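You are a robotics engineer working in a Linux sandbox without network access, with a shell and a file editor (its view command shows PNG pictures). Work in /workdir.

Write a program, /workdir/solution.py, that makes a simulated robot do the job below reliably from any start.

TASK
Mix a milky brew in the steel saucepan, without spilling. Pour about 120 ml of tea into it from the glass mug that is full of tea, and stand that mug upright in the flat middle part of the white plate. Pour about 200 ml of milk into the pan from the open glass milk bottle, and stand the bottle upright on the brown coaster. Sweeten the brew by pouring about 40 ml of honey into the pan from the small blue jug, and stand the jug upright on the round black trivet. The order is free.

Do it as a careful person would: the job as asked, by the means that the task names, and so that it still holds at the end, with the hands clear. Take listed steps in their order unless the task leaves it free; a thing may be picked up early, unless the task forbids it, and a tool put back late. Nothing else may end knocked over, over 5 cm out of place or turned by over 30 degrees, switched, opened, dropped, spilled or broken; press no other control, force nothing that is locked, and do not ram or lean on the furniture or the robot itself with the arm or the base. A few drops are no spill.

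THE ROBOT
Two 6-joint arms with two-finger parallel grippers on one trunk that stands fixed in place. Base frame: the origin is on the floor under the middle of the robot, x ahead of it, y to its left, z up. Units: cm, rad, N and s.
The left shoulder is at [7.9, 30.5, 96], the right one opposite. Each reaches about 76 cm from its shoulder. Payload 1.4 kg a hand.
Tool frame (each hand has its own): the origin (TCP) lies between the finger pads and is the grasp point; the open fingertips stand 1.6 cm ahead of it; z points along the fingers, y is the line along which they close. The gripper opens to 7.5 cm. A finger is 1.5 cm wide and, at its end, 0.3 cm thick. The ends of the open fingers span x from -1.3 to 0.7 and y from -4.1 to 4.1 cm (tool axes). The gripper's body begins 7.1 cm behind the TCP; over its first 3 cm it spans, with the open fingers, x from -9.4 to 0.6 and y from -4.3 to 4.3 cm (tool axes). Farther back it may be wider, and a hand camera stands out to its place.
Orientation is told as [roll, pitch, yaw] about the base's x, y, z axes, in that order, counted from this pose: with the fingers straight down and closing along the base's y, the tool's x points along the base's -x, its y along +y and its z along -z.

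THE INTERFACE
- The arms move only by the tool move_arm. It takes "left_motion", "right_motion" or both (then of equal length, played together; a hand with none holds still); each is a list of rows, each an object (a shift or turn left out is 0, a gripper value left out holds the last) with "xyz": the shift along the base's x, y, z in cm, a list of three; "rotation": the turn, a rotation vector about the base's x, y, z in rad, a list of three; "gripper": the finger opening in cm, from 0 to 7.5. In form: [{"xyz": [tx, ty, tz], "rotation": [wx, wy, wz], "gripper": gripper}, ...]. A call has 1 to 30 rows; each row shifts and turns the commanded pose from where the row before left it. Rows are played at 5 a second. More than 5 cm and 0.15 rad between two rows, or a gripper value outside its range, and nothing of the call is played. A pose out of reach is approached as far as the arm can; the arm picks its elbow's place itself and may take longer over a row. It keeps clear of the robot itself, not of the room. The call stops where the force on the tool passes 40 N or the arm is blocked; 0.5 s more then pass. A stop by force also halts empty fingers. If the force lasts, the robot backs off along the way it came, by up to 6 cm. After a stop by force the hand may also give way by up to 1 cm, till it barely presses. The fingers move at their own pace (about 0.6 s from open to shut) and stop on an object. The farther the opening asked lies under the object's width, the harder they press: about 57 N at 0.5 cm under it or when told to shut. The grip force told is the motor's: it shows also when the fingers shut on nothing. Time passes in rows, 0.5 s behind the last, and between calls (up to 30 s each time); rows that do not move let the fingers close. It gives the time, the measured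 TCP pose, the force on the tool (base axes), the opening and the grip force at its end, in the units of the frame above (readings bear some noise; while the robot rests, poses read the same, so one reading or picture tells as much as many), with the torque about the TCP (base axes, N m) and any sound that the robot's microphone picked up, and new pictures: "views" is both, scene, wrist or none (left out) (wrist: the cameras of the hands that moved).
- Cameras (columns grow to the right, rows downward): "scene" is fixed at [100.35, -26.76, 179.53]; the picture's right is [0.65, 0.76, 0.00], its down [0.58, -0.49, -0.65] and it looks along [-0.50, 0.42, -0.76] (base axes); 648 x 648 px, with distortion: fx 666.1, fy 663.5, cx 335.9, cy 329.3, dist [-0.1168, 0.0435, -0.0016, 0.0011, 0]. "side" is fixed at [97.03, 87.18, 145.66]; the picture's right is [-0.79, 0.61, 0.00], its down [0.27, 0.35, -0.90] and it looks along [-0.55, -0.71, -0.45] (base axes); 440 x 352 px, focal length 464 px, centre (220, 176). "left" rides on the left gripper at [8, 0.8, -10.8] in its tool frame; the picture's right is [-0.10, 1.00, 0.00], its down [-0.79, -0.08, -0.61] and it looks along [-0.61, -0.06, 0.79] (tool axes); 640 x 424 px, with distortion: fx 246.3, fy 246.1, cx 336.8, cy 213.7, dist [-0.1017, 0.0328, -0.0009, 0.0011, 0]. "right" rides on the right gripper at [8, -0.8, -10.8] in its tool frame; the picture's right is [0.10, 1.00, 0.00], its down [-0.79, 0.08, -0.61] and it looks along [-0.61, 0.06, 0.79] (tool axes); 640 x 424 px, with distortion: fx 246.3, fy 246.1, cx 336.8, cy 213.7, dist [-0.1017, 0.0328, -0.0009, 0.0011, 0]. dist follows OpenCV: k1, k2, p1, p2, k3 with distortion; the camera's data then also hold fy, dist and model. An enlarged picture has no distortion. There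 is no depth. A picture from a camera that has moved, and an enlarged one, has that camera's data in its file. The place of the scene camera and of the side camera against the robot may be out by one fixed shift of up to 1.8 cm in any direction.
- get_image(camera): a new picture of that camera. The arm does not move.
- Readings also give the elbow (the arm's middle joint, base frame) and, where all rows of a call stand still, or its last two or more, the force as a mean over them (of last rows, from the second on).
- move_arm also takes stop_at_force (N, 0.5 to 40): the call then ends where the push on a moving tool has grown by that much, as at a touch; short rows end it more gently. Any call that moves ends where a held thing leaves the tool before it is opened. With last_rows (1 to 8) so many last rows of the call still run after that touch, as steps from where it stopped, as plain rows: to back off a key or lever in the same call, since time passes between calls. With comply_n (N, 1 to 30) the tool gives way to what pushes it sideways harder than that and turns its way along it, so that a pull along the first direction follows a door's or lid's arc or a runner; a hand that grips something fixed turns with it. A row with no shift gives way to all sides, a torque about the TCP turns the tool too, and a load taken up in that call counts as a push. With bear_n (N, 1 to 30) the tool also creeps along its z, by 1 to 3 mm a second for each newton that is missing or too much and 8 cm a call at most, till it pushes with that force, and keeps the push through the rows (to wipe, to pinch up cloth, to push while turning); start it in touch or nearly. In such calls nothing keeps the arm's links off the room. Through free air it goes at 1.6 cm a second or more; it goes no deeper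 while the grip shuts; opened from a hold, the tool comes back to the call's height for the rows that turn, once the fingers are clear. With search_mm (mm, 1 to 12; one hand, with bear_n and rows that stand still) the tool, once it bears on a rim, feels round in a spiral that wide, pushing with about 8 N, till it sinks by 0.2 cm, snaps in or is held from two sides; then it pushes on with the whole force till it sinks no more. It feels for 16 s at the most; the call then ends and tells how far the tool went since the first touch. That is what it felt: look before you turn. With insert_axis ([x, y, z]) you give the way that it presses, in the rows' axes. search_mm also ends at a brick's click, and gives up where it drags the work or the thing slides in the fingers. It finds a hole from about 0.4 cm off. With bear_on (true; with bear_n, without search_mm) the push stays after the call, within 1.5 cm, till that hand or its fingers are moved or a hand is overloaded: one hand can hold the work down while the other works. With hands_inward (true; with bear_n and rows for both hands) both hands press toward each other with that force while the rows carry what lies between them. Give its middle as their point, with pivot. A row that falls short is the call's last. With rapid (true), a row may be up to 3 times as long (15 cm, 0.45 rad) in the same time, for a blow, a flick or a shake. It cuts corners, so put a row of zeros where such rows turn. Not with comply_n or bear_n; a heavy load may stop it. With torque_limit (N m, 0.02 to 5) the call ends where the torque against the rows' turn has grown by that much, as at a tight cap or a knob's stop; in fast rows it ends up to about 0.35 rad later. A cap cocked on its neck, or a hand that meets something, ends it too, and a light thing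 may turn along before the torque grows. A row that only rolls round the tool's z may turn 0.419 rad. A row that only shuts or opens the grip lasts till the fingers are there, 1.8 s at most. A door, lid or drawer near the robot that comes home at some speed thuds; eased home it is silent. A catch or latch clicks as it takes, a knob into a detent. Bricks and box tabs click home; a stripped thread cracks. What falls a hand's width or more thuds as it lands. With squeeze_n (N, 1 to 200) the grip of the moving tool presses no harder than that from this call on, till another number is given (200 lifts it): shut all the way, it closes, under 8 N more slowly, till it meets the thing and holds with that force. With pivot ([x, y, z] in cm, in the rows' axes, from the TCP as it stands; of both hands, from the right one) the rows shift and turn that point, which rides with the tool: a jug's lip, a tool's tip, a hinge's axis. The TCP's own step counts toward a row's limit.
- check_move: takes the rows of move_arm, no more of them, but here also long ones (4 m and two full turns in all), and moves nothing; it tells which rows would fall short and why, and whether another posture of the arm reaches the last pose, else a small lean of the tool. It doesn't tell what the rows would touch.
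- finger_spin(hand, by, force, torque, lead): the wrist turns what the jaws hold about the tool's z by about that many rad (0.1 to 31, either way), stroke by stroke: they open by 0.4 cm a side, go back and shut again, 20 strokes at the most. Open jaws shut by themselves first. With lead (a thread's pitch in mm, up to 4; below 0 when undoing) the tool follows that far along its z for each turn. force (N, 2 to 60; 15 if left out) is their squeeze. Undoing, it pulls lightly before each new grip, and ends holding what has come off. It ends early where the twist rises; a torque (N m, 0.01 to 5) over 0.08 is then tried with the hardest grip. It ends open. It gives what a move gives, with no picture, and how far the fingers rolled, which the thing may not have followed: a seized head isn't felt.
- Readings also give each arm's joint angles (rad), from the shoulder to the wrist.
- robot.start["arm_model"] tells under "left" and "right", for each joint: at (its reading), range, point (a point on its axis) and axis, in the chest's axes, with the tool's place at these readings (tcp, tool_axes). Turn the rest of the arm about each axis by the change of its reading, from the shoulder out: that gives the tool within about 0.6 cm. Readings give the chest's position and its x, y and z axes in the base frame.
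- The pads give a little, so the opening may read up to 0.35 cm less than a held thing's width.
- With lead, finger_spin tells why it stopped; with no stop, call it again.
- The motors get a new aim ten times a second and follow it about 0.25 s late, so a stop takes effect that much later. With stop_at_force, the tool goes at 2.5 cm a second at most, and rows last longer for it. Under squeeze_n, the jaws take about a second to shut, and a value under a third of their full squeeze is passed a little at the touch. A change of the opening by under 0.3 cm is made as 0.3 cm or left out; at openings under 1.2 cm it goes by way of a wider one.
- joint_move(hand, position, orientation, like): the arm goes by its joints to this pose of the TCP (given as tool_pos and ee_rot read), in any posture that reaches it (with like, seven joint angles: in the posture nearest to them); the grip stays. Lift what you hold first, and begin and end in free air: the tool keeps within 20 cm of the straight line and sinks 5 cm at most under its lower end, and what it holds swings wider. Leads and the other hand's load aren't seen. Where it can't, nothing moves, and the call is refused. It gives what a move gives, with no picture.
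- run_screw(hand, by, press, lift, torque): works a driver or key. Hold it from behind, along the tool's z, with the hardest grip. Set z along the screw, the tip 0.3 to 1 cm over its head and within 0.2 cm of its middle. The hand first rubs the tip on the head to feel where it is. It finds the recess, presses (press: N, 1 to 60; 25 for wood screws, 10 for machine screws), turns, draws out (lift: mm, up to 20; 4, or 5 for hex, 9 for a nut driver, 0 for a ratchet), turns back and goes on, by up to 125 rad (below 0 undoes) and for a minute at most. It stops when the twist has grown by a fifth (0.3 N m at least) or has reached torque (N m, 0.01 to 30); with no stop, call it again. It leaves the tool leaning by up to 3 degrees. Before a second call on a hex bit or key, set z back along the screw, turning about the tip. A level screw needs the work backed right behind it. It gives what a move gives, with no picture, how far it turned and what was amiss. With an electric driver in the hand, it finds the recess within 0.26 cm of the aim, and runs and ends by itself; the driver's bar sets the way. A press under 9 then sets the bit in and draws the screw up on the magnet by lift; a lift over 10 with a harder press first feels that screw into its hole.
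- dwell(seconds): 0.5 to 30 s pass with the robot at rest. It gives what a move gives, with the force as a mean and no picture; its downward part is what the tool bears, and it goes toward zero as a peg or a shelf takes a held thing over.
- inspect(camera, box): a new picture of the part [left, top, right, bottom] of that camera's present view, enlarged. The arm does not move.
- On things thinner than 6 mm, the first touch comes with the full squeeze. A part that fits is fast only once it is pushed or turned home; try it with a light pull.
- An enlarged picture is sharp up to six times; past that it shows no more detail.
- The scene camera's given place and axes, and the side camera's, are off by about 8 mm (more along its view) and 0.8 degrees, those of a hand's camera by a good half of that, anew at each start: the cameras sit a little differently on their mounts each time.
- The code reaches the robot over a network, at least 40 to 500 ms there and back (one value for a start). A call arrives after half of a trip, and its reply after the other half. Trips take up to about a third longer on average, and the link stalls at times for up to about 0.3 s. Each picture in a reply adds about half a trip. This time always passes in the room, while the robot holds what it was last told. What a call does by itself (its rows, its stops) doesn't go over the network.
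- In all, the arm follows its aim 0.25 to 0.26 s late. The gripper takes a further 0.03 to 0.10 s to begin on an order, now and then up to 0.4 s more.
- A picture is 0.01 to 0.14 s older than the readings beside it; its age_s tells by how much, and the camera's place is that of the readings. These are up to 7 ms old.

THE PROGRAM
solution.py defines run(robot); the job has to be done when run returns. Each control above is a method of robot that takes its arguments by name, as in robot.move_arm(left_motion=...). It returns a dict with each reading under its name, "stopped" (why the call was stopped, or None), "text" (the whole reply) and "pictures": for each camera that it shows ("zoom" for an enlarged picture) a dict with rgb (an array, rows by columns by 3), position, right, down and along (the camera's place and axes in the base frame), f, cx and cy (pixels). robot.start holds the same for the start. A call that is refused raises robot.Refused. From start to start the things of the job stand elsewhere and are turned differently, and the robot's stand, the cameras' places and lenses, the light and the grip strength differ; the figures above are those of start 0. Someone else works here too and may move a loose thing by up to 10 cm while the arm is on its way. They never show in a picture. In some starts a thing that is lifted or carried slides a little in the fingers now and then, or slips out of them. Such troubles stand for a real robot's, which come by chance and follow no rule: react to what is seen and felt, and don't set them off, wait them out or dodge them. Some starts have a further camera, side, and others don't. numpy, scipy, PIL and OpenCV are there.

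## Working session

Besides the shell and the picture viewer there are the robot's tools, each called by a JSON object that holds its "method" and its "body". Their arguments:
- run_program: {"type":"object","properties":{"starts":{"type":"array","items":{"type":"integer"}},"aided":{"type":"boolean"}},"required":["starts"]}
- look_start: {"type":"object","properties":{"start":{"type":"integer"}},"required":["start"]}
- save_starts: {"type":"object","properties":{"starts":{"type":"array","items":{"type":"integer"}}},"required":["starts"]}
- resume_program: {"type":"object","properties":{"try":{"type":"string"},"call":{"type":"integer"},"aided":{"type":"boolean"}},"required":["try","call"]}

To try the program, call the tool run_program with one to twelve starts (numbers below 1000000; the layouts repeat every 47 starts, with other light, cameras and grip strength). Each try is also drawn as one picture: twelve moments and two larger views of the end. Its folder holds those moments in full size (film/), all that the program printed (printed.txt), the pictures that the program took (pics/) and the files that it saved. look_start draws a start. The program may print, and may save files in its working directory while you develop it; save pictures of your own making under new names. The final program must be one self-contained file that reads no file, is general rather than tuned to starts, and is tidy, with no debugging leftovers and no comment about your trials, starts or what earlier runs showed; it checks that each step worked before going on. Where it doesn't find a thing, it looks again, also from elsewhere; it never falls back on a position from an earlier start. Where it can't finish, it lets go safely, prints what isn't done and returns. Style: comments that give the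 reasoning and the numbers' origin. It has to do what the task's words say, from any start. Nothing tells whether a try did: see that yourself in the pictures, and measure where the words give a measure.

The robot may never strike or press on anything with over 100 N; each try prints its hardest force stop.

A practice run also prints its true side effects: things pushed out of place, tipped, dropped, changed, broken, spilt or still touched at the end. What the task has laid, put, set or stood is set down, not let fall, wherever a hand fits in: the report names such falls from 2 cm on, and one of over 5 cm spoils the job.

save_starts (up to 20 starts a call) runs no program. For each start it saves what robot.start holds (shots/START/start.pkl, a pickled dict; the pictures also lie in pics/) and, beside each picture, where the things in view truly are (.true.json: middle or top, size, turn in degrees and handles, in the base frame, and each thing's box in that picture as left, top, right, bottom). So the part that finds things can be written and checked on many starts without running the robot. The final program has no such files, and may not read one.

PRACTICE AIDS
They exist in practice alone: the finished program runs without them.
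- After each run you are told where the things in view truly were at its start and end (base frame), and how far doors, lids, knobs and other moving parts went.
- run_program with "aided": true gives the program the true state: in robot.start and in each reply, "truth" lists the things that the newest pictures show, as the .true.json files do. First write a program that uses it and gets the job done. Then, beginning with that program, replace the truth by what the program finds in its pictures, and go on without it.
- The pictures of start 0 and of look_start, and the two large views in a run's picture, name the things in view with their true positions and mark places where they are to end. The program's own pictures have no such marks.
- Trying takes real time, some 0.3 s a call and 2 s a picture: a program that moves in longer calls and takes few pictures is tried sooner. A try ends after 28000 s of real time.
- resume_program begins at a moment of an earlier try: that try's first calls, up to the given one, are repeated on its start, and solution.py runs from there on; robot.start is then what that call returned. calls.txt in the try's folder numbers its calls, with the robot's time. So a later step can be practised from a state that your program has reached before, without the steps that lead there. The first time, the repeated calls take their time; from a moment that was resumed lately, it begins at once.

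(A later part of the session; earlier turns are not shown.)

```bash
cd /workdir; wc -l src/*.py; cat src/a_head.py src/b_arm.py
```

```text
   108 src/a_head.py
   146 src/b_arm.py
   245 src/c_shapes.py
   343 src/d_vision.py
    68 src/d_x.py
   316 src/e_plan.py
   342 src/f_robot.py
   427 src/g_cook.py
  1995 total
"""Pours tea, milk and honey into the saucepan and stands each vessel on its mat."""

import copy
import itertools
from typing import NamedTuple

import cv2
import numpy as np
from scipy.integrate import cumulative_trapezoid
from scipy.interpolate import PchipInterpolator
from scipy.ndimage import distance_transform_edt
from scipy.optimize import least_squares
from scipy.spatial.transform import Rotation, Slerp

DEG = np.pi / 180
UP = np.array([0.0, 0.0, 1.0])
COUNTER = 90.0  # height of the worktop, cm


class Trouble(Exception):
    """A step did not work out."""


# ---------------------------------------------------------------- geometry

def unit(v):
    return v / (np.linalg.norm(v, axis=-1, keepdims=True) + 1e-12)


def turn(axis, angle=1.0):
    """Rotation matrices about `axis` by `angle` times its length (both may be arrays)."""
    vec = np.asarray(axis, float) * np.asarray(angle, float)[..., None]
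    return Rotation.from_rotvec(vec.reshape(-1, 3)).as_matrix().reshape(vec.shape + (3,))


def turn_vector(R):
    return Rotation.from_matrix(R).as_rotvec()


def heading(azimuth):
    a = np.asarray(azimuth, float)
    return np.stack([np.cos(a), np.sin(a), 0 * a], -1)


def azimuth_of(v):
    return np.arctan2(v[..., 1], v[..., 0])


def wrap(angle):
    return (angle + np.pi) % (2 * np.pi) - np.pi


def grid(xs, ys, zs):
    return np.stack(np.meshgrid(xs, ys, zs, indexing="ij"), -1).reshape(-1, 3).astype(float)


def span(half, step):
    count = int(round(half / step))
    return step * np.arange(-count, count + 1)


def spline(points, count):
    """`count` evenly spaced points on a smooth curve through the given ones."""
    points = np.array(points, float)
    run = np.r_[0, np.cumsum(np.linalg.norm(np.diff(points, axis=0), axis=1))]
    return PchipInterpolator(run, points)(np.linspace(0, run[-1], count))


class Pose(NamedTuple):
    """Position and axes of a frame; either may hold a stack of them."""
    p: np.ndarray
    R: np.ndarray

    def __matmul__(self, other):
        return Pose(self.p + (self.R @ other.p[..., None])[..., 0], self.R @ other.R)

    def inverse(self):
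        back = np.swapaxes(self.R, -1, -2)
        return Pose(-(back @ self.p[..., None])[..., 0], back)

    def carry(self, points):
        """Points (n, 3) of this frame in the outer one."""
        return self.p[..., None, :] + points @ np.swapaxes(self.R, -1, -2)

    def shifted(self, by):
        return Pose(self.p + by, self.R)

    def full(self):
        """The same with both members spread to one stack shape."""
        shape = np.broadcast_shapes(self.p.shape[:-1], self.R.shape[:-2])
        return Pose(np.broadcast_to(self.p, shape + (3,)), np.broadcast_to(self.R, shape + (3, 3)))

    def at(self, index):
        p, R = self.full()
        return Pose(p[index], R[index])


def upright(position, yaw=0.0):
    return Pose(np.asarray(position, float), turn(UP, yaw))


def chain(*paths):
    """Poses and stacks of poses joined into one stack."""
    paths = [path.full() for path in paths]
    return Pose(np.vstack([path.p.reshape(-1, 3) for path in paths]),
                np.vstack([path.R.reshape(-1, 3, 3) for path in paths]))


# ---------------------------------------------------------------- the arm's build
# Lengths and limits are those of robot.start["arm_model"] with its joints turned to zero.

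SIDE = {"left": 1.0, "right": -1.0}
UPPER_ARM, FOREARM, FOREARM_BEND, WRIST_LINK = 26.4, 25.22, 0.240, 7.4
WRIST = np.array([-4.4, 0.0, -16.63])  # where the last two joint axes cross, tool frame
LIMITS = np.array([[-2.5, -1.536, 0.035, -1.536, -1.536, -2.059],
                   [2.5, 2.059, 3.054, 1.536, 1.536, 2.059]])
STIFFNESS = np.array([8000, 8000, 8000, 1000, 1000, 1000])  # N cm per rad, measured under load
OPEN = 7.5
PARKED = 75 * DEG  # an idle arm swings this far outward, where it hides nothing


def shoulder(hand):
    """The point of the first joint's axis at shoulder height."""
    return np.array([6.0, 30.0 * SIDE[hand], 96.0])


def tool_axes(azimuth, pitch):
    """Fingers toward `azimuth`, `pitch` below the level, closing level, camera underneath."""
    return turn(UP, azimuth) @ turn([0, 1, 0], np.pi / 2 + pitch)


def joint_angles(hand, tool):
    """Inverse kinematics; out of reach, the arm is stretched toward the pose."""
    p, R = tool.full()
    wrist = p + R @ WRIST - shoulder(hand)
    swing = azimuth_of(wrist)
    M = turn(UP, -swing) @ R
    pitch = np.arctan2(M[..., 0, 2], M[..., 2, 2]) % (2 * np.pi)
    x = np.hypot(wrist[..., 0], wrist[..., 1]) - 2 - WRIST_LINK * np.sin(pitch)
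    z = wrist[..., 2] - WRIST_LINK * np.cos(pitch)
    bend = np.arccos(np.clip((x * x + z * z - UPPER_ARM ** 2 - FOREARM ** 2) / (2 * UPPER_ARM * FOREARM), -1, 1))
    lift = np.arctan2(x, z) - np.arctan2(FOREARM * np.sin(bend), UPPER_ARM + FOREARM * np.cos(bend))
    elbow = bend + FOREARM_BEND
    return np.stack([swing, lift, elbow, pitch - lift - elbow, np.arcsin(np.clip(-M[..., 1, 2], -1, 1)),
                     np.arctan2(M[..., 1, 0], M[..., 1, 1])], -1)


def joint_places(hand, angles):
    """The elbow, the first joint of the wrist, and the point where its last two axes cross."""
    slants = np.cumsum(angles[..., 1:4], -1) - [0, FOREARM_BEND, 0]
    outward = heading(angles[..., :1])
    links = outward * np.sin(slants)[..., None] + UP * np.cos(slants)[..., None]
    return shoulder(hand) + 2 * outward + np.cumsum(links * [[UPPER_ARM], [FOREARM], [WRIST_LINK]], -2)


def tool_pose(hand, angles):
    """Forward kinematics."""
    R = turn(UP, angles[..., 0]) @ turn([0, 1, 0], angles[..., 1:4].sum(-1))
    R = R @ turn([1, 0, 0], angles[..., 4]) @ turn(UP, angles[..., 5])
    return Pose(joint_places(hand, angles)[..., 2, :] - R @ WRIST, R)


def sag(hand, tool, centre):
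    """By how much each joint gives under 1 N that hangs at `centre` (tool frame)."""
    tool, angles = tool.full(), joint_angles(hand, tool)
    elbow, wrist, cross = np.moveaxis(joint_places(hand, angles), -2, 0)
    across, first = heading(angles[..., 0] + np.pi / 2), shoulder(hand) + 2 * heading(angles[..., 0])
    axes = np.stack([0 * across + UP, across, across, across, np.cross(across, unit(cross - wrist)), tool.R[..., 2]], -2)
    levers = (tool.p + tool.R @ centre)[..., None, :] - np.stack([first, first, elbow, wrist, cross, cross], -2)
    return -np.cross(axes, levers)[..., 2] / STIFFNESS


def posture(hand, tool):
    """The room left to the arm's limits (cm; below zero the pose is out of reach), and the
    centres of balls that cover the arm from the wrist to the shoulder."""
    angles = joint_angles(hand, tool)
    elbow, wrist, cross = np.moveaxis(joint_places(hand, angles), -2, 0)
    missed = np.linalg.norm(tool.p + tool.R @ WRIST - cross, axis=-1)
    stretch = np.linalg.norm(wrist - shoulder(hand) - 2 * heading(angles[..., 0]), axis=-1) + missed
    # A joint's room counts as the way that a point 22 cm from its axis could still go. With the
    # wrist under 9 cm from the first axis, that joint would have to whip round.
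    room = np.minimum.reduce([22 * np.minimum(angles - LIMITS[0], LIMITS[1] - angles).min(-1),
                              1.5 * (UPPER_ARM + FOREARM - stretch),
                              np.linalg.norm((cross - shoulder(hand))[..., :2], axis=-1) - 9])
    yaw_motor = cross + 6 * np.cross(unit(cross - wrist), heading(angles[..., 0] + np.pi / 2))
    balls = [yaw_motor] + [wrist + (elbow - wrist) * t for t in np.linspace(0, 1, 6)]
    balls += [elbow + (shoulder(hand) - elbow) * t for t in (0.25, 0.5, 0.75)]
    return room, np.stack(balls, -2)


ARM_BALL = 3.8  # radius of those balls


def hand_balls(hand, opening):
    """Balls (x, y, z, radius; tool frame) that cover the hand, measured in pictures of it.
    The fingers are triangular plates that thicken from 0.3 cm at the tip to 2.3 cm."""
    balls = []
    for z, top, thick in [(1.2, -0.7, 0.4), (0, -1.8, 0.5), (-1.2, -2.7, 0.7), (-2.4, -3.5, 1.1),
                          (-3.8, -4.9, 1.6), (-5.8, -8.5, 2.3)]:
        r = thick / 2
        for x in np.linspace(0.7 - r, top + r, int((0.7 - top) / (1 + r)) + 2):
            balls += [(x, side * (opening / 2 + r), z, r) for side in (-1, 1)]
    balls += [(x, y, -8.1, 1.0) for x in np.linspace(-0.4, -8.4, 5) for y in np.linspace(-3.3, 3.3, 5)]
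    balls += [(-4.4, 0, z, 3.0) for z in (-11.5, -14.5, -17.5, -20.5)]
    balls += [(x, 0.09 * x * SIDE[hand], -11.9, 0.7) for x in (0, 1.6, 3.2, 4.8, 6.4)]  # camera stalk
    balls += [(8.65, 0.8 * SIDE[hand], -11.6, 1.5)]  # camera
    return np.array(balls)


def sweep(hand, start, end, count=12):
    """Tool poses from `start` to `end` on an arc about the shoulder. Two poses that hold a
    vessel upright differ by a turn about the vertical, so it stays upright between them."""
    t = np.linspace(0, 1, count)
    polar, axes = [], []
    for pose in (start, end):
        wrist = pose.p + pose.R @ WRIST - shoulder(hand)
        polar.append(np.array([azimuth_of(wrist), np.hypot(*wrist[:2]), wrist[2]]))
        axes.append(turn(UP, -polar[-1][0]) @ pose.R)
    swing, radius, height = (polar[0] + (polar[1] - polar[0]) * t[:, None]).T
    R = turn(UP, swing) @ turn(turn_vector(axes[1] @ axes[0].T), t) @ axes[0]
    return Pose(shoulder(hand) + heading(swing) * radius[:, None] + UP * height[:, None] - R @ WRIST, R)


def line(start, end, count=6):
    """Tool poses on the straight line from `start` to `end`."""
    t = np.linspace(0, 1, count)
    return Pose(start.p + (end.p - start.p) * t[:, None], turn(turn_vector(end.R @ start.R.T), t) @ start.R)


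def placed(balls, pose):
    """Balls (x, y, z, radius) of a frame in the outer one."""
    centres = pose.carry(balls[:, :3])
    return np.concatenate([centres, np.broadcast_to(balls[:, 3:], centres.shape[:-1] + (1,))], -1)


def arm_screens(hand, tool, opening):
    """Balls that hide what the arm hides, grown a little to close the gaps between them."""
    links = posture(hand, tool)[1]
    links = np.concatenate([links, np.full(links.shape[:-1] + (1,), ARM_BALL + 1)], -1)
    return np.concatenate([links, placed(hand_balls(hand, opening) + [0, 0, 0, 0.45], tool)], -2)


def hanging(hand, swing):
    """The arm folded behind the worktop's edge with its fingers down, swung outward by `swing`."""
    swing *= SIDE[hand]
    return Pose(shoulder(hand) + 20 * heading(swing) + 4 * UP, tool_axes(swing, 90 * DEG))


def lookout(hand, swing=-8 * DEG):
    """High over the worktop's edge, from where the hand's camera overlooks all within reach."""
    swing *= SIDE[hand]
    return Pose(shoulder(hand) + 24 * heading(swing) + 18 * UP, tool_axes(swing, 52 * DEG))
```

```bash
cd /workdir; cat src/e_plan.py
```

```text
# ---------------------------------------------------------------- planning

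AMPLE = 3.0   # clearances are followed up to this, cm
ENOUGH = 2.2  # more than this makes a plan no better: the map is good to 0.7 cm, the hand to 0.5
AZIMUTHS = np.arange(-170, 181, 10) * DEG


def things_gap(things, points, radii):
    """Least distance of each set of balls (..., n, 3) from the things."""
    gaps, radii = np.full(points.shape[:-1], AMPLE), np.broadcast_to(radii, points.shape[:-1])
    for name, pose in things.items():
        shape, own = SHAPES[name], placed(SHAPES[name].balls, pose)
        margin = AMPLE + radii.max(initial=0) + 1.5
        near = points[..., 2] < own[:, 2].max() + margin
        for axis in (0, 1):
            near &= (points[..., axis] > own[:, axis].min() - margin) & (points[..., axis] < own[:, axis].max() + margin)
        local = (points[near] - pose.p) @ pose.R
        gaps[near] = np.minimum(gaps[near], np.minimum(shape.body_gap(local), shape.handle_gap(local)) - radii[near])
    return gaps.min(-1)


def without(things, *names):
    return {name: pose for name, pose in things.items() if name not in names}


class Mover:
    """One hand, with or without a vessel in it; `hold` is the vessel's pose in the tool frame."""

    def __init__(self, hand, vessel=None, hold=None, opening=OPEN):
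        self.hand, self.vessel, self.hold = hand, vessel, hold
        self.balls = hand_balls(hand, opening)
        self.load = None if vessel is None else SHAPES[vessel].balls

    def gaps(self, tools, arm, things, resting_on=None):
        """At each pose of the ways (the last axis of the stack `tools`), the least gap to the worktop
        and the things. If a way ends with the load standing, `resting_on` lists what it may touch
        besides the worktop, and it may come ever nearer to its neighbours."""
        points = tools.carry(self.balls[:, :3])
        gaps = [things_gap(things, arm, ARM_BALL), things_gap(things, points, self.balls[:, 3]),
                1.5 * (points[..., 2] - self.balls[:, 3] - COUNTER).min(-1)]
        if self.vessel:
            points = (tools @ self.hold).carry(self.load[:, :3])
            gap = things_gap(without(things, *resting_on or ()), points, self.load[:, 3])
            if resting_on is None:
                gaps += [gap, points[..., 2].min(-1) - COUNTER]
            else:
                gaps.append(gap + np.linspace(0, 1.5, gap.shape[-1]))
        return np.minimum.reduce(gaps)

    def clearance(self, tools, things, resting_on=None):
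        """For each way, its least gap or room to the arm's limits."""
        tools = tools.full()
        room, arm = posture(self.hand, tools)
        room = np.array(np.minimum(room.min(-1), AMPLE))
        live = room > 0
        room[live] = np.minimum(room[live], self.gaps(tools.at(live), arm[live], things, resting_on).min(-1))
        return room - (room <= 0)  # so that no lesser cost makes a touch look like the better choice

    def overload(self, tools):
        """The cost of postures in which the load bends the hand down far. From about 15 degrees
        on, friction included, the robot takes itself for blocked and lets the hand sink."""
        give = sag(self.hand, tools, self.hold.carry(SHAPES[self.vessel].centre[None])[0])
        bent = JOBS[self.vessel].weight() * np.hypot(give[..., 1:4].sum(-1), give[..., 4])
        return 0.5 * np.maximum(bent / DEG - 11.5, 0)

    def tool_for(self, vessel_pose):
        return vessel_pose @ self.hold.inverse()

    def detours(self, start, end):
        """Ways from `start` to `end` as lists of stops, the plainest first: direct, or lifted and drawn
        in. A steep hand can't rise far, so it may also take on the flatter pitch for the lifted part."""
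        yield [start, end]
        flatter = max(start, end, key=lambda pose: pose.R[2, 2])
        options = itertools.product((4, 8, 11, 14, 19, 25), (0, 3, 6, 10, 15), range(1 + (abs(start.R[2, 2] - end.R[2, 2]) > 0.1)))
        for rise, draw, flatten in sorted(options, key=lambda option: np.dot(option, [1, 1.5, 8])):
            stops = [start]
            for pose in (start, end):
                outward = (pose.p - shoulder(self.hand)) * [1, 1, 0]
                swing = azimuth_of(outward) - azimuth_of(flatter.p - shoulder(self.hand))
                place = pose.p - unit(outward) * np.clip(np.linalg.norm(outward) - 27, 0, draw)
                place[2] = max(place[2], min(start.p[2], end.p[2]) + rise)
                stops.append(Pose(place, turn(UP, swing) @ flatter.R if flatten else pose.R))
            yield stops + [end]

    def route(self, start, end, things):
        """The legs of the first detour that keeps well clear, else of the one that lacks least,
        and whether it is safe: no nearer to anything than its ends are, or than 1 cm."""
        best, least = None, np.inf
        for stops in self.detours(start, end):
            legs = [sweep(self.hand, a, b, 8 + int(np.linalg.norm(b.p - a.p) / 2)) for a, b in zip(stops, stops[1:])]
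            path = chain(*legs)
            room, arm = posture(self.hand, path)
            run = np.r_[0, np.cumsum(np.linalg.norm(np.diff(path.p, axis=0), axis=1))]
            lack = 2 * shortfall(room, run, 0.5)
            if lack < least:
                gaps = self.gaps(path, arm, things)
                safe = shortfall(gaps, 0 * run, 1.0) < 0.4 and shortfall(room, 0 * run, 0.0) < 1.0
                lack = max(lack, shortfall(gaps, run, 2.5)) + 3 * (not safe)
                if lack < least:
                    best, least = ([leg for leg in legs if not np.allclose(leg.R[0], leg.R[-1]) or np.ptp(leg.p, axis=0).any()], safe), lack
                    self.dev = round(float(lack), 1), round(float(gaps.min()), 1), round(float(room.min()), 1)  # DEV
            if least < 0.3:
                break
        return best


def shortfall(room, run, wanted):
    """By how much the room along a way is less than wanted. Near the ends, which may be tight, it
    only has to grow by a quarter of the way `run` from them."""
    return (np.minimum(np.minimum(room[0] + run / 4, room[-1] + (run[-1] - run) / 4), wanted) - room).max()


def slides(tools, offsets, count=4):
    """Straight ways that end at `tools` and begin `offsets` (back, up) from them. With a third
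    number, the fingers begin raised by so many degrees, and are as they should be 2/3 along."""
    tools, (back, up, raised) = tools.full(), (*offsets, 0)[:3]
    shares, azimuth = np.linspace(1, 0, count), azimuth_of(tools.R[..., None, :, 2])
    return Pose(tools.p[..., None, :] + (up * UP - back * heading(azimuth)) * shares[:, None],
                turn(heading(azimuth - np.pi / 2), raised * DEG * np.maximum(1.5 * shares - 0.5, 0)) @ tools.R[..., None, :, :])


def strain(hand, tools):
    """How far the fingers point away from the arm's own direction (rad); ties go to the least."""
    return np.abs(wrap(azimuth_of(tools.R[..., 2]) - azimuth_of(tools.p - shoulder(hand))))


class Grasp(NamedTuple):
    hand: str
    vessel: str
    grip: Grip
    hold: Pose  # the vessel's pose in the tool frame

    def mover(self):
        return Mover(self.hand, self.vessel, self.hold, self.grip.width)

    def eye(self):
        """The hand's camera in the vessel's frame."""
        return self.hold.inverse().carry(np.array([[8, 0.8 * SIDE[self.hand], -10.8]]))[0]

    def snugness(self):
        """Clearance between the vessel's handle and the hand, on the way in and when shut."""
        tool, gaps = self.hold.inverse(), []
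        for mover, way in [(Mover(self.hand), slides(tool, self.grip.ways[0], 8)), (self.mover(), tool)]:
            gaps.append((SHAPES[self.vessel].handle_gap(way.carry(mover.balls[:, :3])) - mover.balls[:, 3]).min())
        return min(gaps)


def all_grasps(vessel):
    grasps = []
    for hand, grip in itertools.product(SIDE, JOBS[vessel].grips):
        for pitch, handle in itertools.product(grip.pitches, grip.handles):
            tool = Pose(np.array([-grip.short, 0, grip.height]), tool_axes(0, pitch * DEG))
            grasps.append(Grasp(hand, vessel, grip, tool.inverse() @ upright(np.zeros(3), handle * DEG)))
    return [grasp for grasp in grasps if grasp.snugness() > 0.3]


LIFTS = ((0.0, 4.0), (4.0, 3.5), (0.0, 4.0, 12), (2.0, 3.5, 12))  # (back, up, raised) to where a vessel is lifted, and from where it is set down


class Stand(NamedTuple):
    """Taking a vessel from a place, or putting it there."""
    worth: float  # mainly the least clearance, cm
    pose: Pose
    lift: tuple
    way: tuple


def rate_stands(grasp, poses, things, resting_on=()):
    """The worth of the grasp at each of the vessel's poses, with the best lift and way there."""
    mover, rest = grasp.mover(), without(things, grasp.vessel)
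    tools = mover.tool_for(poses)
    lifts = np.minimum([mover.clearance(slides(tools, lift), rest, resting_on) for lift in LIFTS], ENOUGH)
    ways = np.minimum([Mover(grasp.hand).clearance(slides(tools, way), rest) for way in grasp.grip.ways], ENOUGH)
    worth = np.minimum(lifts.max(0), ways.max(0)) - 0.2 * strain(grasp.hand, tools) - mover.overload(tools)
    return worth, lifts.argmax(0), ways.argmax(0)


def best_stand(grasp, poses, things, resting_on=(), cost=0.0):
    poses = chain(poses)
    worth, lift, way = rate_stands(grasp, poses, things, resting_on)
    i = (worth - cost).argmax()
    return Stand(float((worth - cost)[i]), poses.at(i), LIFTS[lift[i]], grasp.grip.ways[way[i]])


def all_ways_round(places):
    """A vessel at each of the places, turned every way."""
    return chain(upright(places[:, None], AZIMUTHS))


def plan_on_mat(grasp, things):
    """The best way to stand the vessel on its mat."""
    job = JOBS[grasp.vessel]
    middle = things[job.mat].p + job.seat * UP
    offsets = np.vstack([np.zeros((1, 3))] + [circle(0, job.leeway * k, 8) for k in (0.6, 1) if job.leeway])
    poses = all_ways_round(middle + offsets)
    return best_stand(grasp, poses, things, [job.mat], 0.04 * np.linalg.norm(poses.p - middle, axis=1) ** 2)


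class Pour(NamedTuple):
    """Tilting a vessel over the pan."""
    worth: float
    lip: np.ndarray    # the point of its rim that the liquid leaves by, in its own frame
    toward: float      # azimuth of the stream
    tilts: np.ndarray
    places: np.ndarray  # of the lip at those tilts

    def vessel_at(self, tilt):
        toward, index = np.asarray(self.toward), np.interp(tilt, self.tilts, np.arange(len(self.tilts)))
        R = turn(np.cross(UP, heading(toward)), tilt) @ turn(UP, toward - azimuth_of(self.lip))
        shares = np.maximum(1 - np.abs(np.asarray(index)[..., None] - np.arange(len(self.tilts))), 0)
        return Pose(shares @ self.places - R @ self.lip, R)


LANDING = 5.2  # the stream stays this near the pan's middle; the pan's inside radius is 8.7 cm


def lip_heights(grasp, lip, tilts):
    """The lowest heights of the lip at which the vessel and the camera stay 2.2 cm above the pan's rim."""
    pan, toward = SHAPES["pan"], unit(lip * [1, 1, 0])
    points = np.vstack([SHAPES[grasp.vessel].balls[:, :3], grasp.eye()]) - lip
    points = points @ np.swapaxes(turn(np.cross(UP, toward), tilts), -1, -2)
    over_pan = np.hypot(points[..., 0], points[..., 1]) < pan.width + 5
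    return pan.height + 2.2 + np.where(over_pan, -points[..., 2], 0.5).max(-1).clip(0.5)


def stream_gap(grasp, lip, tilts):
    """How far the middle of the falling stream stays from the hand."""
    pour = Pour(0, lip, 0.0, tilts, np.zeros((len(tilts), 3)))
    mover = grasp.mover()
    balls = placed(mover.balls, mover.tool_for(pour.vessel_at(tilts)))
    stream = grid([0], [0], -np.arange(10))
    return (np.linalg.norm(balls[..., None, :3] - stream, axis=-1) - balls[..., 3:]).min()


def plan_pour(grasp, things):
    """The best way to tilt the vessel over the pan. A weak flow clings to the wall and drips from
    the foot, so the lip goes past the pan's middle, as far as the stream's arc allows."""
    shape, job, mover = SHAPES[grasp.vessel], JOBS[grasp.vessel], grasp.mover()
    pan, rest, toward = things["pan"].p, without(things, grasp.vessel), AZIMUTHS[:, None]
    inward = unit((shoulder(grasp.hand) - pan) * [1, 1, 0])
    # A steep hand can't hold the jug upright over the pan: it comes there tilted a little already.
    starts = [(0, 0)] + (list(itertools.product((15, 30, 45), (0, 8))) if shape.spout else [])  # tilt, and how far drawn in
    best = Pour(-np.inf, *[None] * 4)
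    for side, (first, drawn) in itertools.product(grasp.grip.pours, starts):
        lip = shape.lip(np.pi if shape.spout else azimuth_of(grasp.hold.R[2]) + side * DEG)
        tilts = np.r_[np.linspace(first, job.dry, 4)[:-1], np.linspace(job.dry, job.steepest, 6)] * DEG
        # The farther a grip's own lip is from its first choice, the more the weight twists the grip.
        cost = 0.008 * abs(abs(side) - abs(grasp.grip.pours[0])) + 0.005 * first + 0.01 * drawn
        cost += 0.6 * max(2.5 - stream_gap(grasp, lip, tilts[-3:]), 0)
        for nearer, higher in itertools.product((0, 2, 3.5), (0, 1.2, 2.5, 6)):
            if ENOUGH - cost - 0.12 * nearer - 0.1 * higher < best.worth:
                continue
            ahead = nearer * heading(toward) @ inward
            past = min(np.sqrt(LANDING ** 2 - nearer ** 2) - job.throw, 2.5) - np.maximum(ahead, 0)
            places = pan + (lip_heights(grasp, lip, tilts) + higher)[:, None] * UP + past[..., None] * heading(toward)
            places = places + (nearer + drawn * np.interp(tilts, tilts[[0, 3]], [1, 0]))[:, None] * inward
            tools = mover.tool_for(Pour(0, lip, toward, tilts, places).vessel_at(tilts))
            worth = np.minimum(mover.clearance(tools, rest), ENOUGH) - 0.2 * strain(grasp.hand, tools).mean(-1)
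            worth -= cost + 0.12 * nearer + 0.1 * higher + mover.overload(tools).max(-1)
            i = worth.argmax()
            if worth[i] > best.worth:
                best = Pour(float(worth[i]), lip, AZIMUTHS[i], tilts, places[i])
    return best


class Errand(NamedTuple):
    """What to do with one grasp: pour or not, and where to put the vessel (None: on its mat)."""
    worth: float
    grasp: Grasp
    pours: bool
    rest_at: Pose = None
    regrasps: int = 0  # how many further errands the vessel will need

    def tightest(self):
        return self.worth + REGRASP * self.regrasps


REGRASP = 0.5  # what another grasp costs, in cm of clearance


def plan_errand(vessel, things, to_pour, spots, bonus=lambda grasp: 0.0):
    """The first errand of the best chain of up to three that gets the vessel poured and on its mat.
    Between them it may rest at `spots`. A chain is worth as much as its tightest step."""
    grasps, mat = all_grasps(vessel), [JOBS[vessel].mat]
    takes = np.array([best_stand(grasp, things[vessel], things, mat).worth + bonus(grasp) for grasp in grasps])
    if SHAPES[vessel].handle is None:  # then all grasps of one hand and pitch are alike once it is lifted
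        count = len(JOBS[vessel].grips[0].handles)
        keep = takes.reshape(-1, count).argmax(1) + np.arange(0, len(takes), count)
        grasps, takes = [grasps[i] for i in keep], takes[keep]
    ends = np.array([plan_on_mat(grasp, things).worth for grasp in grasps])
    pours = np.array([plan_pour(grasp, things).worth if to_pour else np.inf for grasp in grasps])
    direct = np.minimum.reduce([takes, pours, ends]) + 0.02 * takes
    best = Errand(direct.max(), grasps[direct.argmax()], to_pour)
    if best.worth > ENOUGH - 2 * REGRASP:
        return best

    rests = all_ways_round(spots)
    stands = np.array([rate_stands(grasp, rests, things)[0] for grasp in grasps])
    stands -= 0.005 * np.linalg.norm(rests.p - things[vessel].p, axis=1)

    def onward(limits):
        """For each rest, the worth of going on from there by a grasp that is worth `limits` after."""
        return np.minimum(stands, limits[:, None]).max(0)

    finish = onward(ends)
    again = np.minimum(stands, finish).max(1)  # for each grasp: to another rest, and from there to the mat
    chains = [(to_pour, 1, finish), (to_pour, 2, onward(again))]
    if to_pour:
        chains += [(False, 1, onward(np.minimum(pours, ends))), (False, 2, onward(np.minimum(pours, again)))]
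    for pouring, regrasps, later in chains:
        firsts = (np.minimum(takes, pours) if pouring else takes)[:, None]
        worth = np.minimum(np.minimum(firsts, stands), later) + 0.02 * (firsts + stands + later) / 3 - REGRASP * regrasps
        i, j = np.unravel_index(worth.argmax(), worth.shape)
        if worth[i, j] > best.worth:
            best = Errand(worth[i, j], grasps[i], pouring, rests.at(j), regrasps)
    return best
```

```bash
cd /workdir; cat src/f_robot.py
```

```text
# ---------------------------------------------------------------- driving the arms

EMPTY = 3.0   # fingers that have shut farther than this hold none of the vessels
LEVER = 17.0  # a turn of the hand counts as the way of a point this far from its axis, cm


def gap_between(a, b):
    """The shift and the turn (a rotation vector) that lead from pose `a` to pose `b`."""
    return b.p - a.p, turn_vector(b.R @ np.swapaxes(a.R, -1, -2))


class Arm:
    """One arm. Its joints are soft: a full bottle pulls the hand down by 6 cm. So each joint is
    commanded beyond its aim, by what the load will bend it and by a trim for its friction.
    `reading` and `command` are in the robot's terms; `pose` and `aim` are mended by what the
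    hand's camera has shown of the reading's error."""

    def __init__(self, robot, hand):
        self.robot, self.hand = robot, hand
        self.offset, self.skew = np.zeros(3), np.eye(3)  # that error: base frame, tool frame
        self.read(robot.start)
        self.aim = self.command = self.pose
        self.vessel = self.hold = None
        self.weight, self.centre = 0.0, np.zeros(3)  # the load that the command allows for (N, tool frame)
        self.trim = np.zeros(6)

    def read(self, reply):
        axes = Rotation.from_euler("xyz", reply[f"{self.hand}_ee_rot"]).as_matrix() @ np.diag([-1.0, 1.0, -1.0])
        self.reading = Pose(np.array(reply[f"{self.hand}_tool_pos"], float), axes)
        self.opening = reply[f"{self.hand}_grip_width"]
        self.time = reply["time_s"]  # DEV

    @property
    def pose(self):
        return Pose(self.reading.p + self.offset, self.reading.R @ self.skew)

    def mend(self, twist, shift):
        """Takes note that the hand is truly turned by `twist` and shifted by `shift` from its pose."""
        own = turn(turn_vector(twist) @ self.pose.R)
        self.offset, self.skew = self.offset + shift, self.skew @ own
        self.aim = Pose(self.aim.p + shift, self.aim.R @ own)

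    def mover(self):
        return Mover(self.hand, self.vessel, self.hold, self.opening)

    def load(self):
        """The held vessel's pose."""
        return self.pose @ self.hold

    def angles(self, tool):
        return joint_angles(self.hand, Pose(tool.p - self.offset, tool.R @ self.skew.T))

    def commands_for(self, path, weights):
        lead = self.trim - np.asarray(weights)[..., None] * sag(self.hand, path, self.centre)
        return tool_pose(self.hand, np.clip(self.angles(path) + lead, LIMITS[0] + 0.005, LIMITS[1] - 0.005))

    def start_afresh(self):
        """Takes the command to be what holds the hand where it is."""
        self.trim = np.zeros(6)
        self.command = self.commands_for(self.pose, self.weight)

    def play(self, rows):
        try:
            reply = self.robot.move_arm(**{f"{self.hand}_motion": rows})
        except self.robot.Refused as refusal:
            raise Trouble(f"the {self.hand} arm refused a move: {refusal}") from None
        self.read(reply)
        if reply["stopped"]:
            # The command is now where the hand stood, and a load has pulled the hand down from there.
            self.weight *= self.opening > EMPTY
            self.aim = self.pose
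            self.start_afresh()
            raise Trouble(f"the {self.hand} arm was stopped: {reply['stopped']}")
        if "out of reach" in reply["text"]:  # the robot has cut the command short
            self.start_afresh()
        if self.vessel and self.opening < EMPTY:
            self.weight = 0.0
            raise Trouble(f"the {self.vessel} slipped out of the {self.hand} hand")

    def step_through(self, commands):
        """Plays one row for each of the commands. The robot rounds rows, so that is done here
        already, and each row makes up for the rounding of the last."""
        rows = []
        for command in zip(*chain(commands)):
            shift, twist = gap_between(self.command, Pose(*command))
            shift *= min(1, 4.9 / (np.linalg.norm(shift) + 1e-9))
            twist *= min(1, 0.148 / (np.linalg.norm(twist) + 1e-9))
            shift, twist = shift.round(2), twist.round(4)
            rows.append({"xyz": shift.tolist(), "rotation": twist.tolist()})
            self.command = Pose(self.command.p + shift, turn(twist) @ self.command.R)
        self.play(rows)

    def drive(self, commands, pace):
        """Takes the command along a path at up to `pace` cm a row, easing in and out of each call."""
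        path = chain(self.command, commands)
        shifts, turns = gap_between(path.at(slice(-1)), path.at(slice(1, None)))
        steps = np.maximum(np.linalg.norm(shifts, axis=1), LEVER * np.linalg.norm(turns, axis=1)) + 1e-6
        run = np.r_[0, np.cumsum(steps)]
        axes_at = Slerp(run, Rotation.from_matrix(path.R))
        stops = np.linspace(0, run[-1], int(run[-1] / (26 * pace)) + 2)
        for begin, end in zip(stops, stops[1:]):
            count = int((end - begin) / pace) + 4
            speeds = np.minimum(np.minimum(np.arange(count), np.arange(count)[::-1]) + 0.5, 3)
            at = np.minimum(begin + (end - begin) * np.cumsum(speeds) / speeds.sum(), run[-1])
            self.step_through(Pose(np.stack([np.interp(at, run, column) for column in path.p.T], -1),
                                   axes_at(at).as_matrix()))

    def go(self, path, pace=2.4, keep_trim=False):
        """Moves the hand along a path of poses. The trim only holds for the last direction."""
        path = chain(path)
        self.aim, self.trim = path.at(-1), self.trim * keep_trim
        self.drive(self.commands_for(path, self.weight), pace)

    def settle(self, within=0.2, tries=4):
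        """Trims the command until the hand reads its aim. Friction takes under 2 degrees."""
        for _ in range(tries):
            shift, twist = gap_between(self.pose, self.aim)
            if max(np.linalg.norm(shift), LEVER * np.linalg.norm(twist) / 1.5) < within:
                return
            missing = self.angles(self.aim) - self.angles(self.pose)
            self.trim = np.clip(self.trim + 0.9 * missing, -2 * DEG, 2 * DEG)
            self.go(self.aim, 1.0, keep_trim=True)
        missing = np.linalg.norm(self.aim.p - self.pose.p)
        if missing > 1.5:
            self.aim = self.pose
            self.start_afresh()
            self.go(self.aim, 1.0)
            raise Trouble(f"the {self.hand} hand stays {missing:.1f} cm short of its aim")

    def borne(self):
        """The weight that bends the joints as they read now, give or take 0.7 N of friction."""
        give = sag(self.hand, self.pose, self.centre)
        return float(give @ (self.angles(self.pose) - joint_angles(self.hand, self.command)) / (give @ give))

    def grip(self, opening):
        self.play([{"gripper": float(opening)}, {}, {}, {}])

    def wait(self, seconds):
        self.read(self.robot.dwell(seconds=seconds))


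# ---------------------------------------------------------------- looking

SURE = 0.7  # from this verdict of judge on, a thing counts as found; bare worktop gets under 0.4


def thing_screens(name, pose):
    """Balls that hide what the thing hides."""
    balls = SHAPES[name].balls
    return placed(balls + [0, 0, 0, 1.0] * (balls[:, 3:] == 0), pose)


class Eyes:
    """Takes pictures, with the cameras' errors mended and what hides things marked, and keeps
    the map `things`: the pose of each thing that stands on the worktop."""

    def __init__(self, robot, arms):
        self.robot, self.arms, self.things = robot, arms, {}
        self.settled = set()  # vessels that have been seen on their mats
        self.first = dict(robot.start["pictures"])
        self.fixed = ["scene"]  # the fixed cameras that agree with the map
        self.mends = {name: upright(np.zeros(3)) for name in self.first}  # a hand's is in its tool frame
        self.whites = {name: worktop_tone(View(picture)) for name, picture in self.first.items() if name not in arms}
        self.first_readings = {hand: arm.reading for hand, arm in arms.items()}

    def _view(self, camera, picture, about, reading=None):
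        mend = self.mends[camera]
        if camera in self.arms:
            mend = self.arms[camera].pose @ mend @ (reading or self.arms[camera].reading).inverse()
        view = View(picture, mend)
        view.white = self.whites.get(camera, view.white)
        return self.screened(view, about)

    def screened(self, view, about):
        """The view with all that may hide the thing `about` marked."""
        screens = [arm_screens(hand, arm.pose, arm.opening) for hand, arm in self.arms.items()]
        solid = dict(self.things, **{arm.vessel: arm.load() for arm in self.arms.values() if arm.vessel})
        screens += [thing_screens(name, pose) for name, pose in solid.items() if name != about and not SHAPES[name].flat]
        screens, view = np.vstack(screens), copy.copy(view)
        # A camera can't be hidden by its own housing and stalk.
        view.screens = screens[np.linalg.norm(screens[:, :3] - view.eye, axis=1) > screens[:, 3] + 2.5]
        return view

    def expected(self, camera, about=None):
        """The camera as it stands now, without taking a picture: to tell what it would see."""
        return self._view(camera, self.first[camera], about, self.first_readings.get(camera))

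    def shows(self, camera, name):
        return shown(self.expected(camera, name), SHAPES[name], self.things[name])

    def wide(self, camera, about=None):
        return self._view(camera, self.robot.get_image(camera=camera)["pictures"][camera], about)

    def close(self, camera, name, pose, margin, turned=False):
        """An enlarged picture of the thing at that pose, however it is `turned`, with `margin` cm round it."""
        points = (pose @ upright(np.zeros(3), AZIMUTHS * turned)).carry(SHAPES[name].balls[:, :3]).reshape(-1, 3)
        points = (points + margin * np.vstack([np.eye(3), -np.eye(3)])[:, None]).reshape(-1, 3)
        reply = self.robot.inspect(camera=camera, box=self.expected(camera).box_round(points))
        return self._view(camera, reply["pictures"]["zoom"], name)

    def height_at(self, name, place):
        """The height at which the thing stands there: a vessel may stand on its mat."""
        job = JOBS.get(name)
        if job and job.mat in self.things and np.hypot(*(place - self.things[job.mat].p)[:2]) < SHAPES[job.mat].width:
            return COUNTER + job.seat
        return COUNTER

    def verify(self, camera, name, guess, across):
        """The thing's pose by an enlarged picture, and how sure that is."""
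        view, shape = self.close(camera, name, guess, across + 1, True), SHAPES[name]
        pose, sure = locate(view, shape, guess, across, 0.015, turned=not shape.glass)
        pose = faced(view, shape, pose) if shape.labels else pose
        keep("verify " + camera, view, name, pose, sure=sure)  # DEV
        return stood(view, shape, pose, self.height_at(name, pose.p)), sure

    def search(self, view, camera, name, around=None):
        """Looks for the thing all over the worktop within reach, or up to 12 cm `around` a pose.
        The likeliest places in the wide picture are checked in enlarged ones. Gives its pose or None."""
        view, best = self.screened(view, name), (None, SURE)
        places = grid([40, 54, 68, 82], np.arange(-63, 78, 14), [COUNTER])
        if around is not None:
            places = grid([-6.5, 6.5], [-6.5, 6.5], [COUNTER]) + around.p * [1, 1, 0]
        tiles = [upright(place, 0.0 if around is None else azimuth_of(around.R[:, 0])) for place in places]
        others = without(self.things, name, *[job.mat for vessel, job in JOBS.items() if vessel == name],
                         *[vessel for vessel, job in JOBS.items() if job.mat == name])
        for guess in candidates(view, SHAPES[name], tiles, grid(span(7, 0.5), span(7, 0.5), [0]), 0.3, 4, others):
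            if shown(view, SHAPES[name], guess) > 0.4:
                best = max(best, self.verify(camera, name, guess, 1.5), key=lambda pair: pair[1])
            if best[1] > SURE + 0.2:
                break
        return best[0]

    def search_missing(self, camera):
        """The things that stand out most come first, as each one found rules its place out."""
        held = [arm.vessel for arm in self.arms.values()]
        missing = [name for name in ("trivet", "plate", "pan", "jug", "bottle", "coaster", "mug")
                   if name not in self.things and name not in held]
        view = self.wide(camera) if missing else None
        for name in missing:
            found = self.search(view, camera, name)
            if found is not None:
                self.things[name] = found

    def resected(self, view, tilt):
        """The turn and shift by which the view's camera is truly off, going by the things on the map."""
        seen = {}
        for name, pose in self.things.items():
            own = self.screened(view, name)
            if shown(own, SHAPES[name], pose) > 0.4:
                found, sure = locate(own, SHAPES[name], pose, 6, tilt)
                if sure > SURE:
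                    seen[name] = found
        print("resect by", list(seen))  # DEV
        keep("resect", view, None, None, seen={n: tuple(p) for n, p in seen.items()}, things={n: tuple(p) for n, p in self.things.items()})  # DEV
        return resect(view, seen, self.things) if len(seen) >= 3 else None

    def calibrate_hand(self, arm):
        """Mends the camera's mount by the fingers and the hand's axes by the things. Gives the
        shift of the map against the arm's reading, or None if too few things are in view."""
        arm.mend(arm.reading.R @ arm.pose.R.T, -arm.offset)
        self.mends[arm.hand] = upright(np.zeros(3))
        picture = self.robot.get_image(camera=arm.hand)["pictures"][arm.hand]
        self.whites[arm.hand] = worktop_tone(self._view(arm.hand, picture, None))
        self.mends[arm.hand] = mount_error(View(picture), arm.pose)
        view = self._view(arm.hand, picture, None)
        error = self.resected(view, 0.05)
        if error is None:
            return None
        twist, shift = error
        print("hand", arm.hand, turn_vector(twist) / DEG, shift, view.eye - arm.pose.p)  # DEV
        arm.mend(twist, shift + (np.eye(3) - twist) @ (view.eye - arm.pose.p))
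        return shift

    def calibrate_side(self):
        if "side" in self.first and "side" not in self.fixed:
            view = self.wide("side")
            error = self.resected(view, 0.015)
            if error is not None:
                twist, shift = error
                self.mends["side"] = Pose(view.eye + shift - twist @ view.eye, twist)
                self.fixed.append("side")

    def shift_map(self, by):
        for name, pose in self.things.items():
            self.things[name] = pose.shifted(by)
        for camera in self.fixed:
            self.mends[camera] = self.mends[camera].shifted(by)
        for arm in self.arms.values():
            arm.mend(np.eye(3), by)

    def face(self, name, cameras):
        """Settles how the thing is turned. Glass may mislead one view, so the views' scores are summed."""
        shape, pose = SHAPES[name], self.things[name]
        turns = all_round(shape)
        scores = np.zeros(len(turns))
        for camera in cameras:
            if self.shows(camera, name) > 0.4:
                view = self.close(camera, name, pose, 2.5, True)
                found, sure = locate(view, shape, pose, 1.5, 0.015)
                if sure > SURE - 0.15:
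                    scores += turn_scores(view, shape, Pose(found.p, pose.R), turns)
        self.things[name] = pose @ upright(np.zeros(3), turns[scores.argmax()])

    def confirm(self, name):
        """Looks at where a vessel that was just put down truly stands."""
        for camera in self.fixed:
            if self.shows(camera, name) > 0.4:
                found, sure = self.verify(camera, name, self.things[name], 2.0)
                print("confirm", name, camera, found.p - self.things[name].p, wrap(azimuth_of(found.R[:, 0]) - azimuth_of(self.things[name].R[:, 0])) / DEG, round(sure, 2))  # DEV
                if sure > SURE - 0.15:
                    self.things[name] = found
                    return

    def refresh(self):
        """Checks the map against the fixed cameras. Gives the things that aren't where they were;
        those that aren't found nearby are taken off the map."""
        views, changed = {}, []
        for name, pose in list(self.things.items()):
            camera = next((camera for camera in self.fixed if self.shows(camera, name) > 0.5), None)
            if camera is None or name in self.settled:
                continue
            views[camera] = views.get(camera) or self.wide(camera)
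            view = self.screened(views[camera], name)
            found, sure = follow(view, SHAPES[name], pose, grid(span(1, 0.1), span(1, 0.1), [0]),
                                 [0.2, 0.2, 0.01, 0.005, 0.005, 0.03], details=not SHAPES[name].glass)
            if sure > SURE and np.linalg.norm(found.p - pose.p) < 0.7:
                continue
            print("doubt", name, camera, round(sure, 2), found.p - pose.p, round(self.shows(camera, name), 2))  # DEV
            found, sure = self.verify(camera, name, pose, 1.5)
            if sure < SURE - 0.1:
                found = self.search(view, camera, name, pose)
            print("  found", found and (found.p - pose.p, round(wrap(azimuth_of(found.R[:, 0]) - azimuth_of(pose.R[:, 0])) / DEG)), round(sure, 2))  # DEV
            if found is None:
                del self.things[name]
            elif np.linalg.norm(found.p - pose.p) > 1.2 or (name == "pan" and found.R[:, 0] @ pose.R[:, 0] < np.cos(5 * DEG)):
                self.things[name] = found
            else:
                continue
            changed.append(name)
        return changed
```

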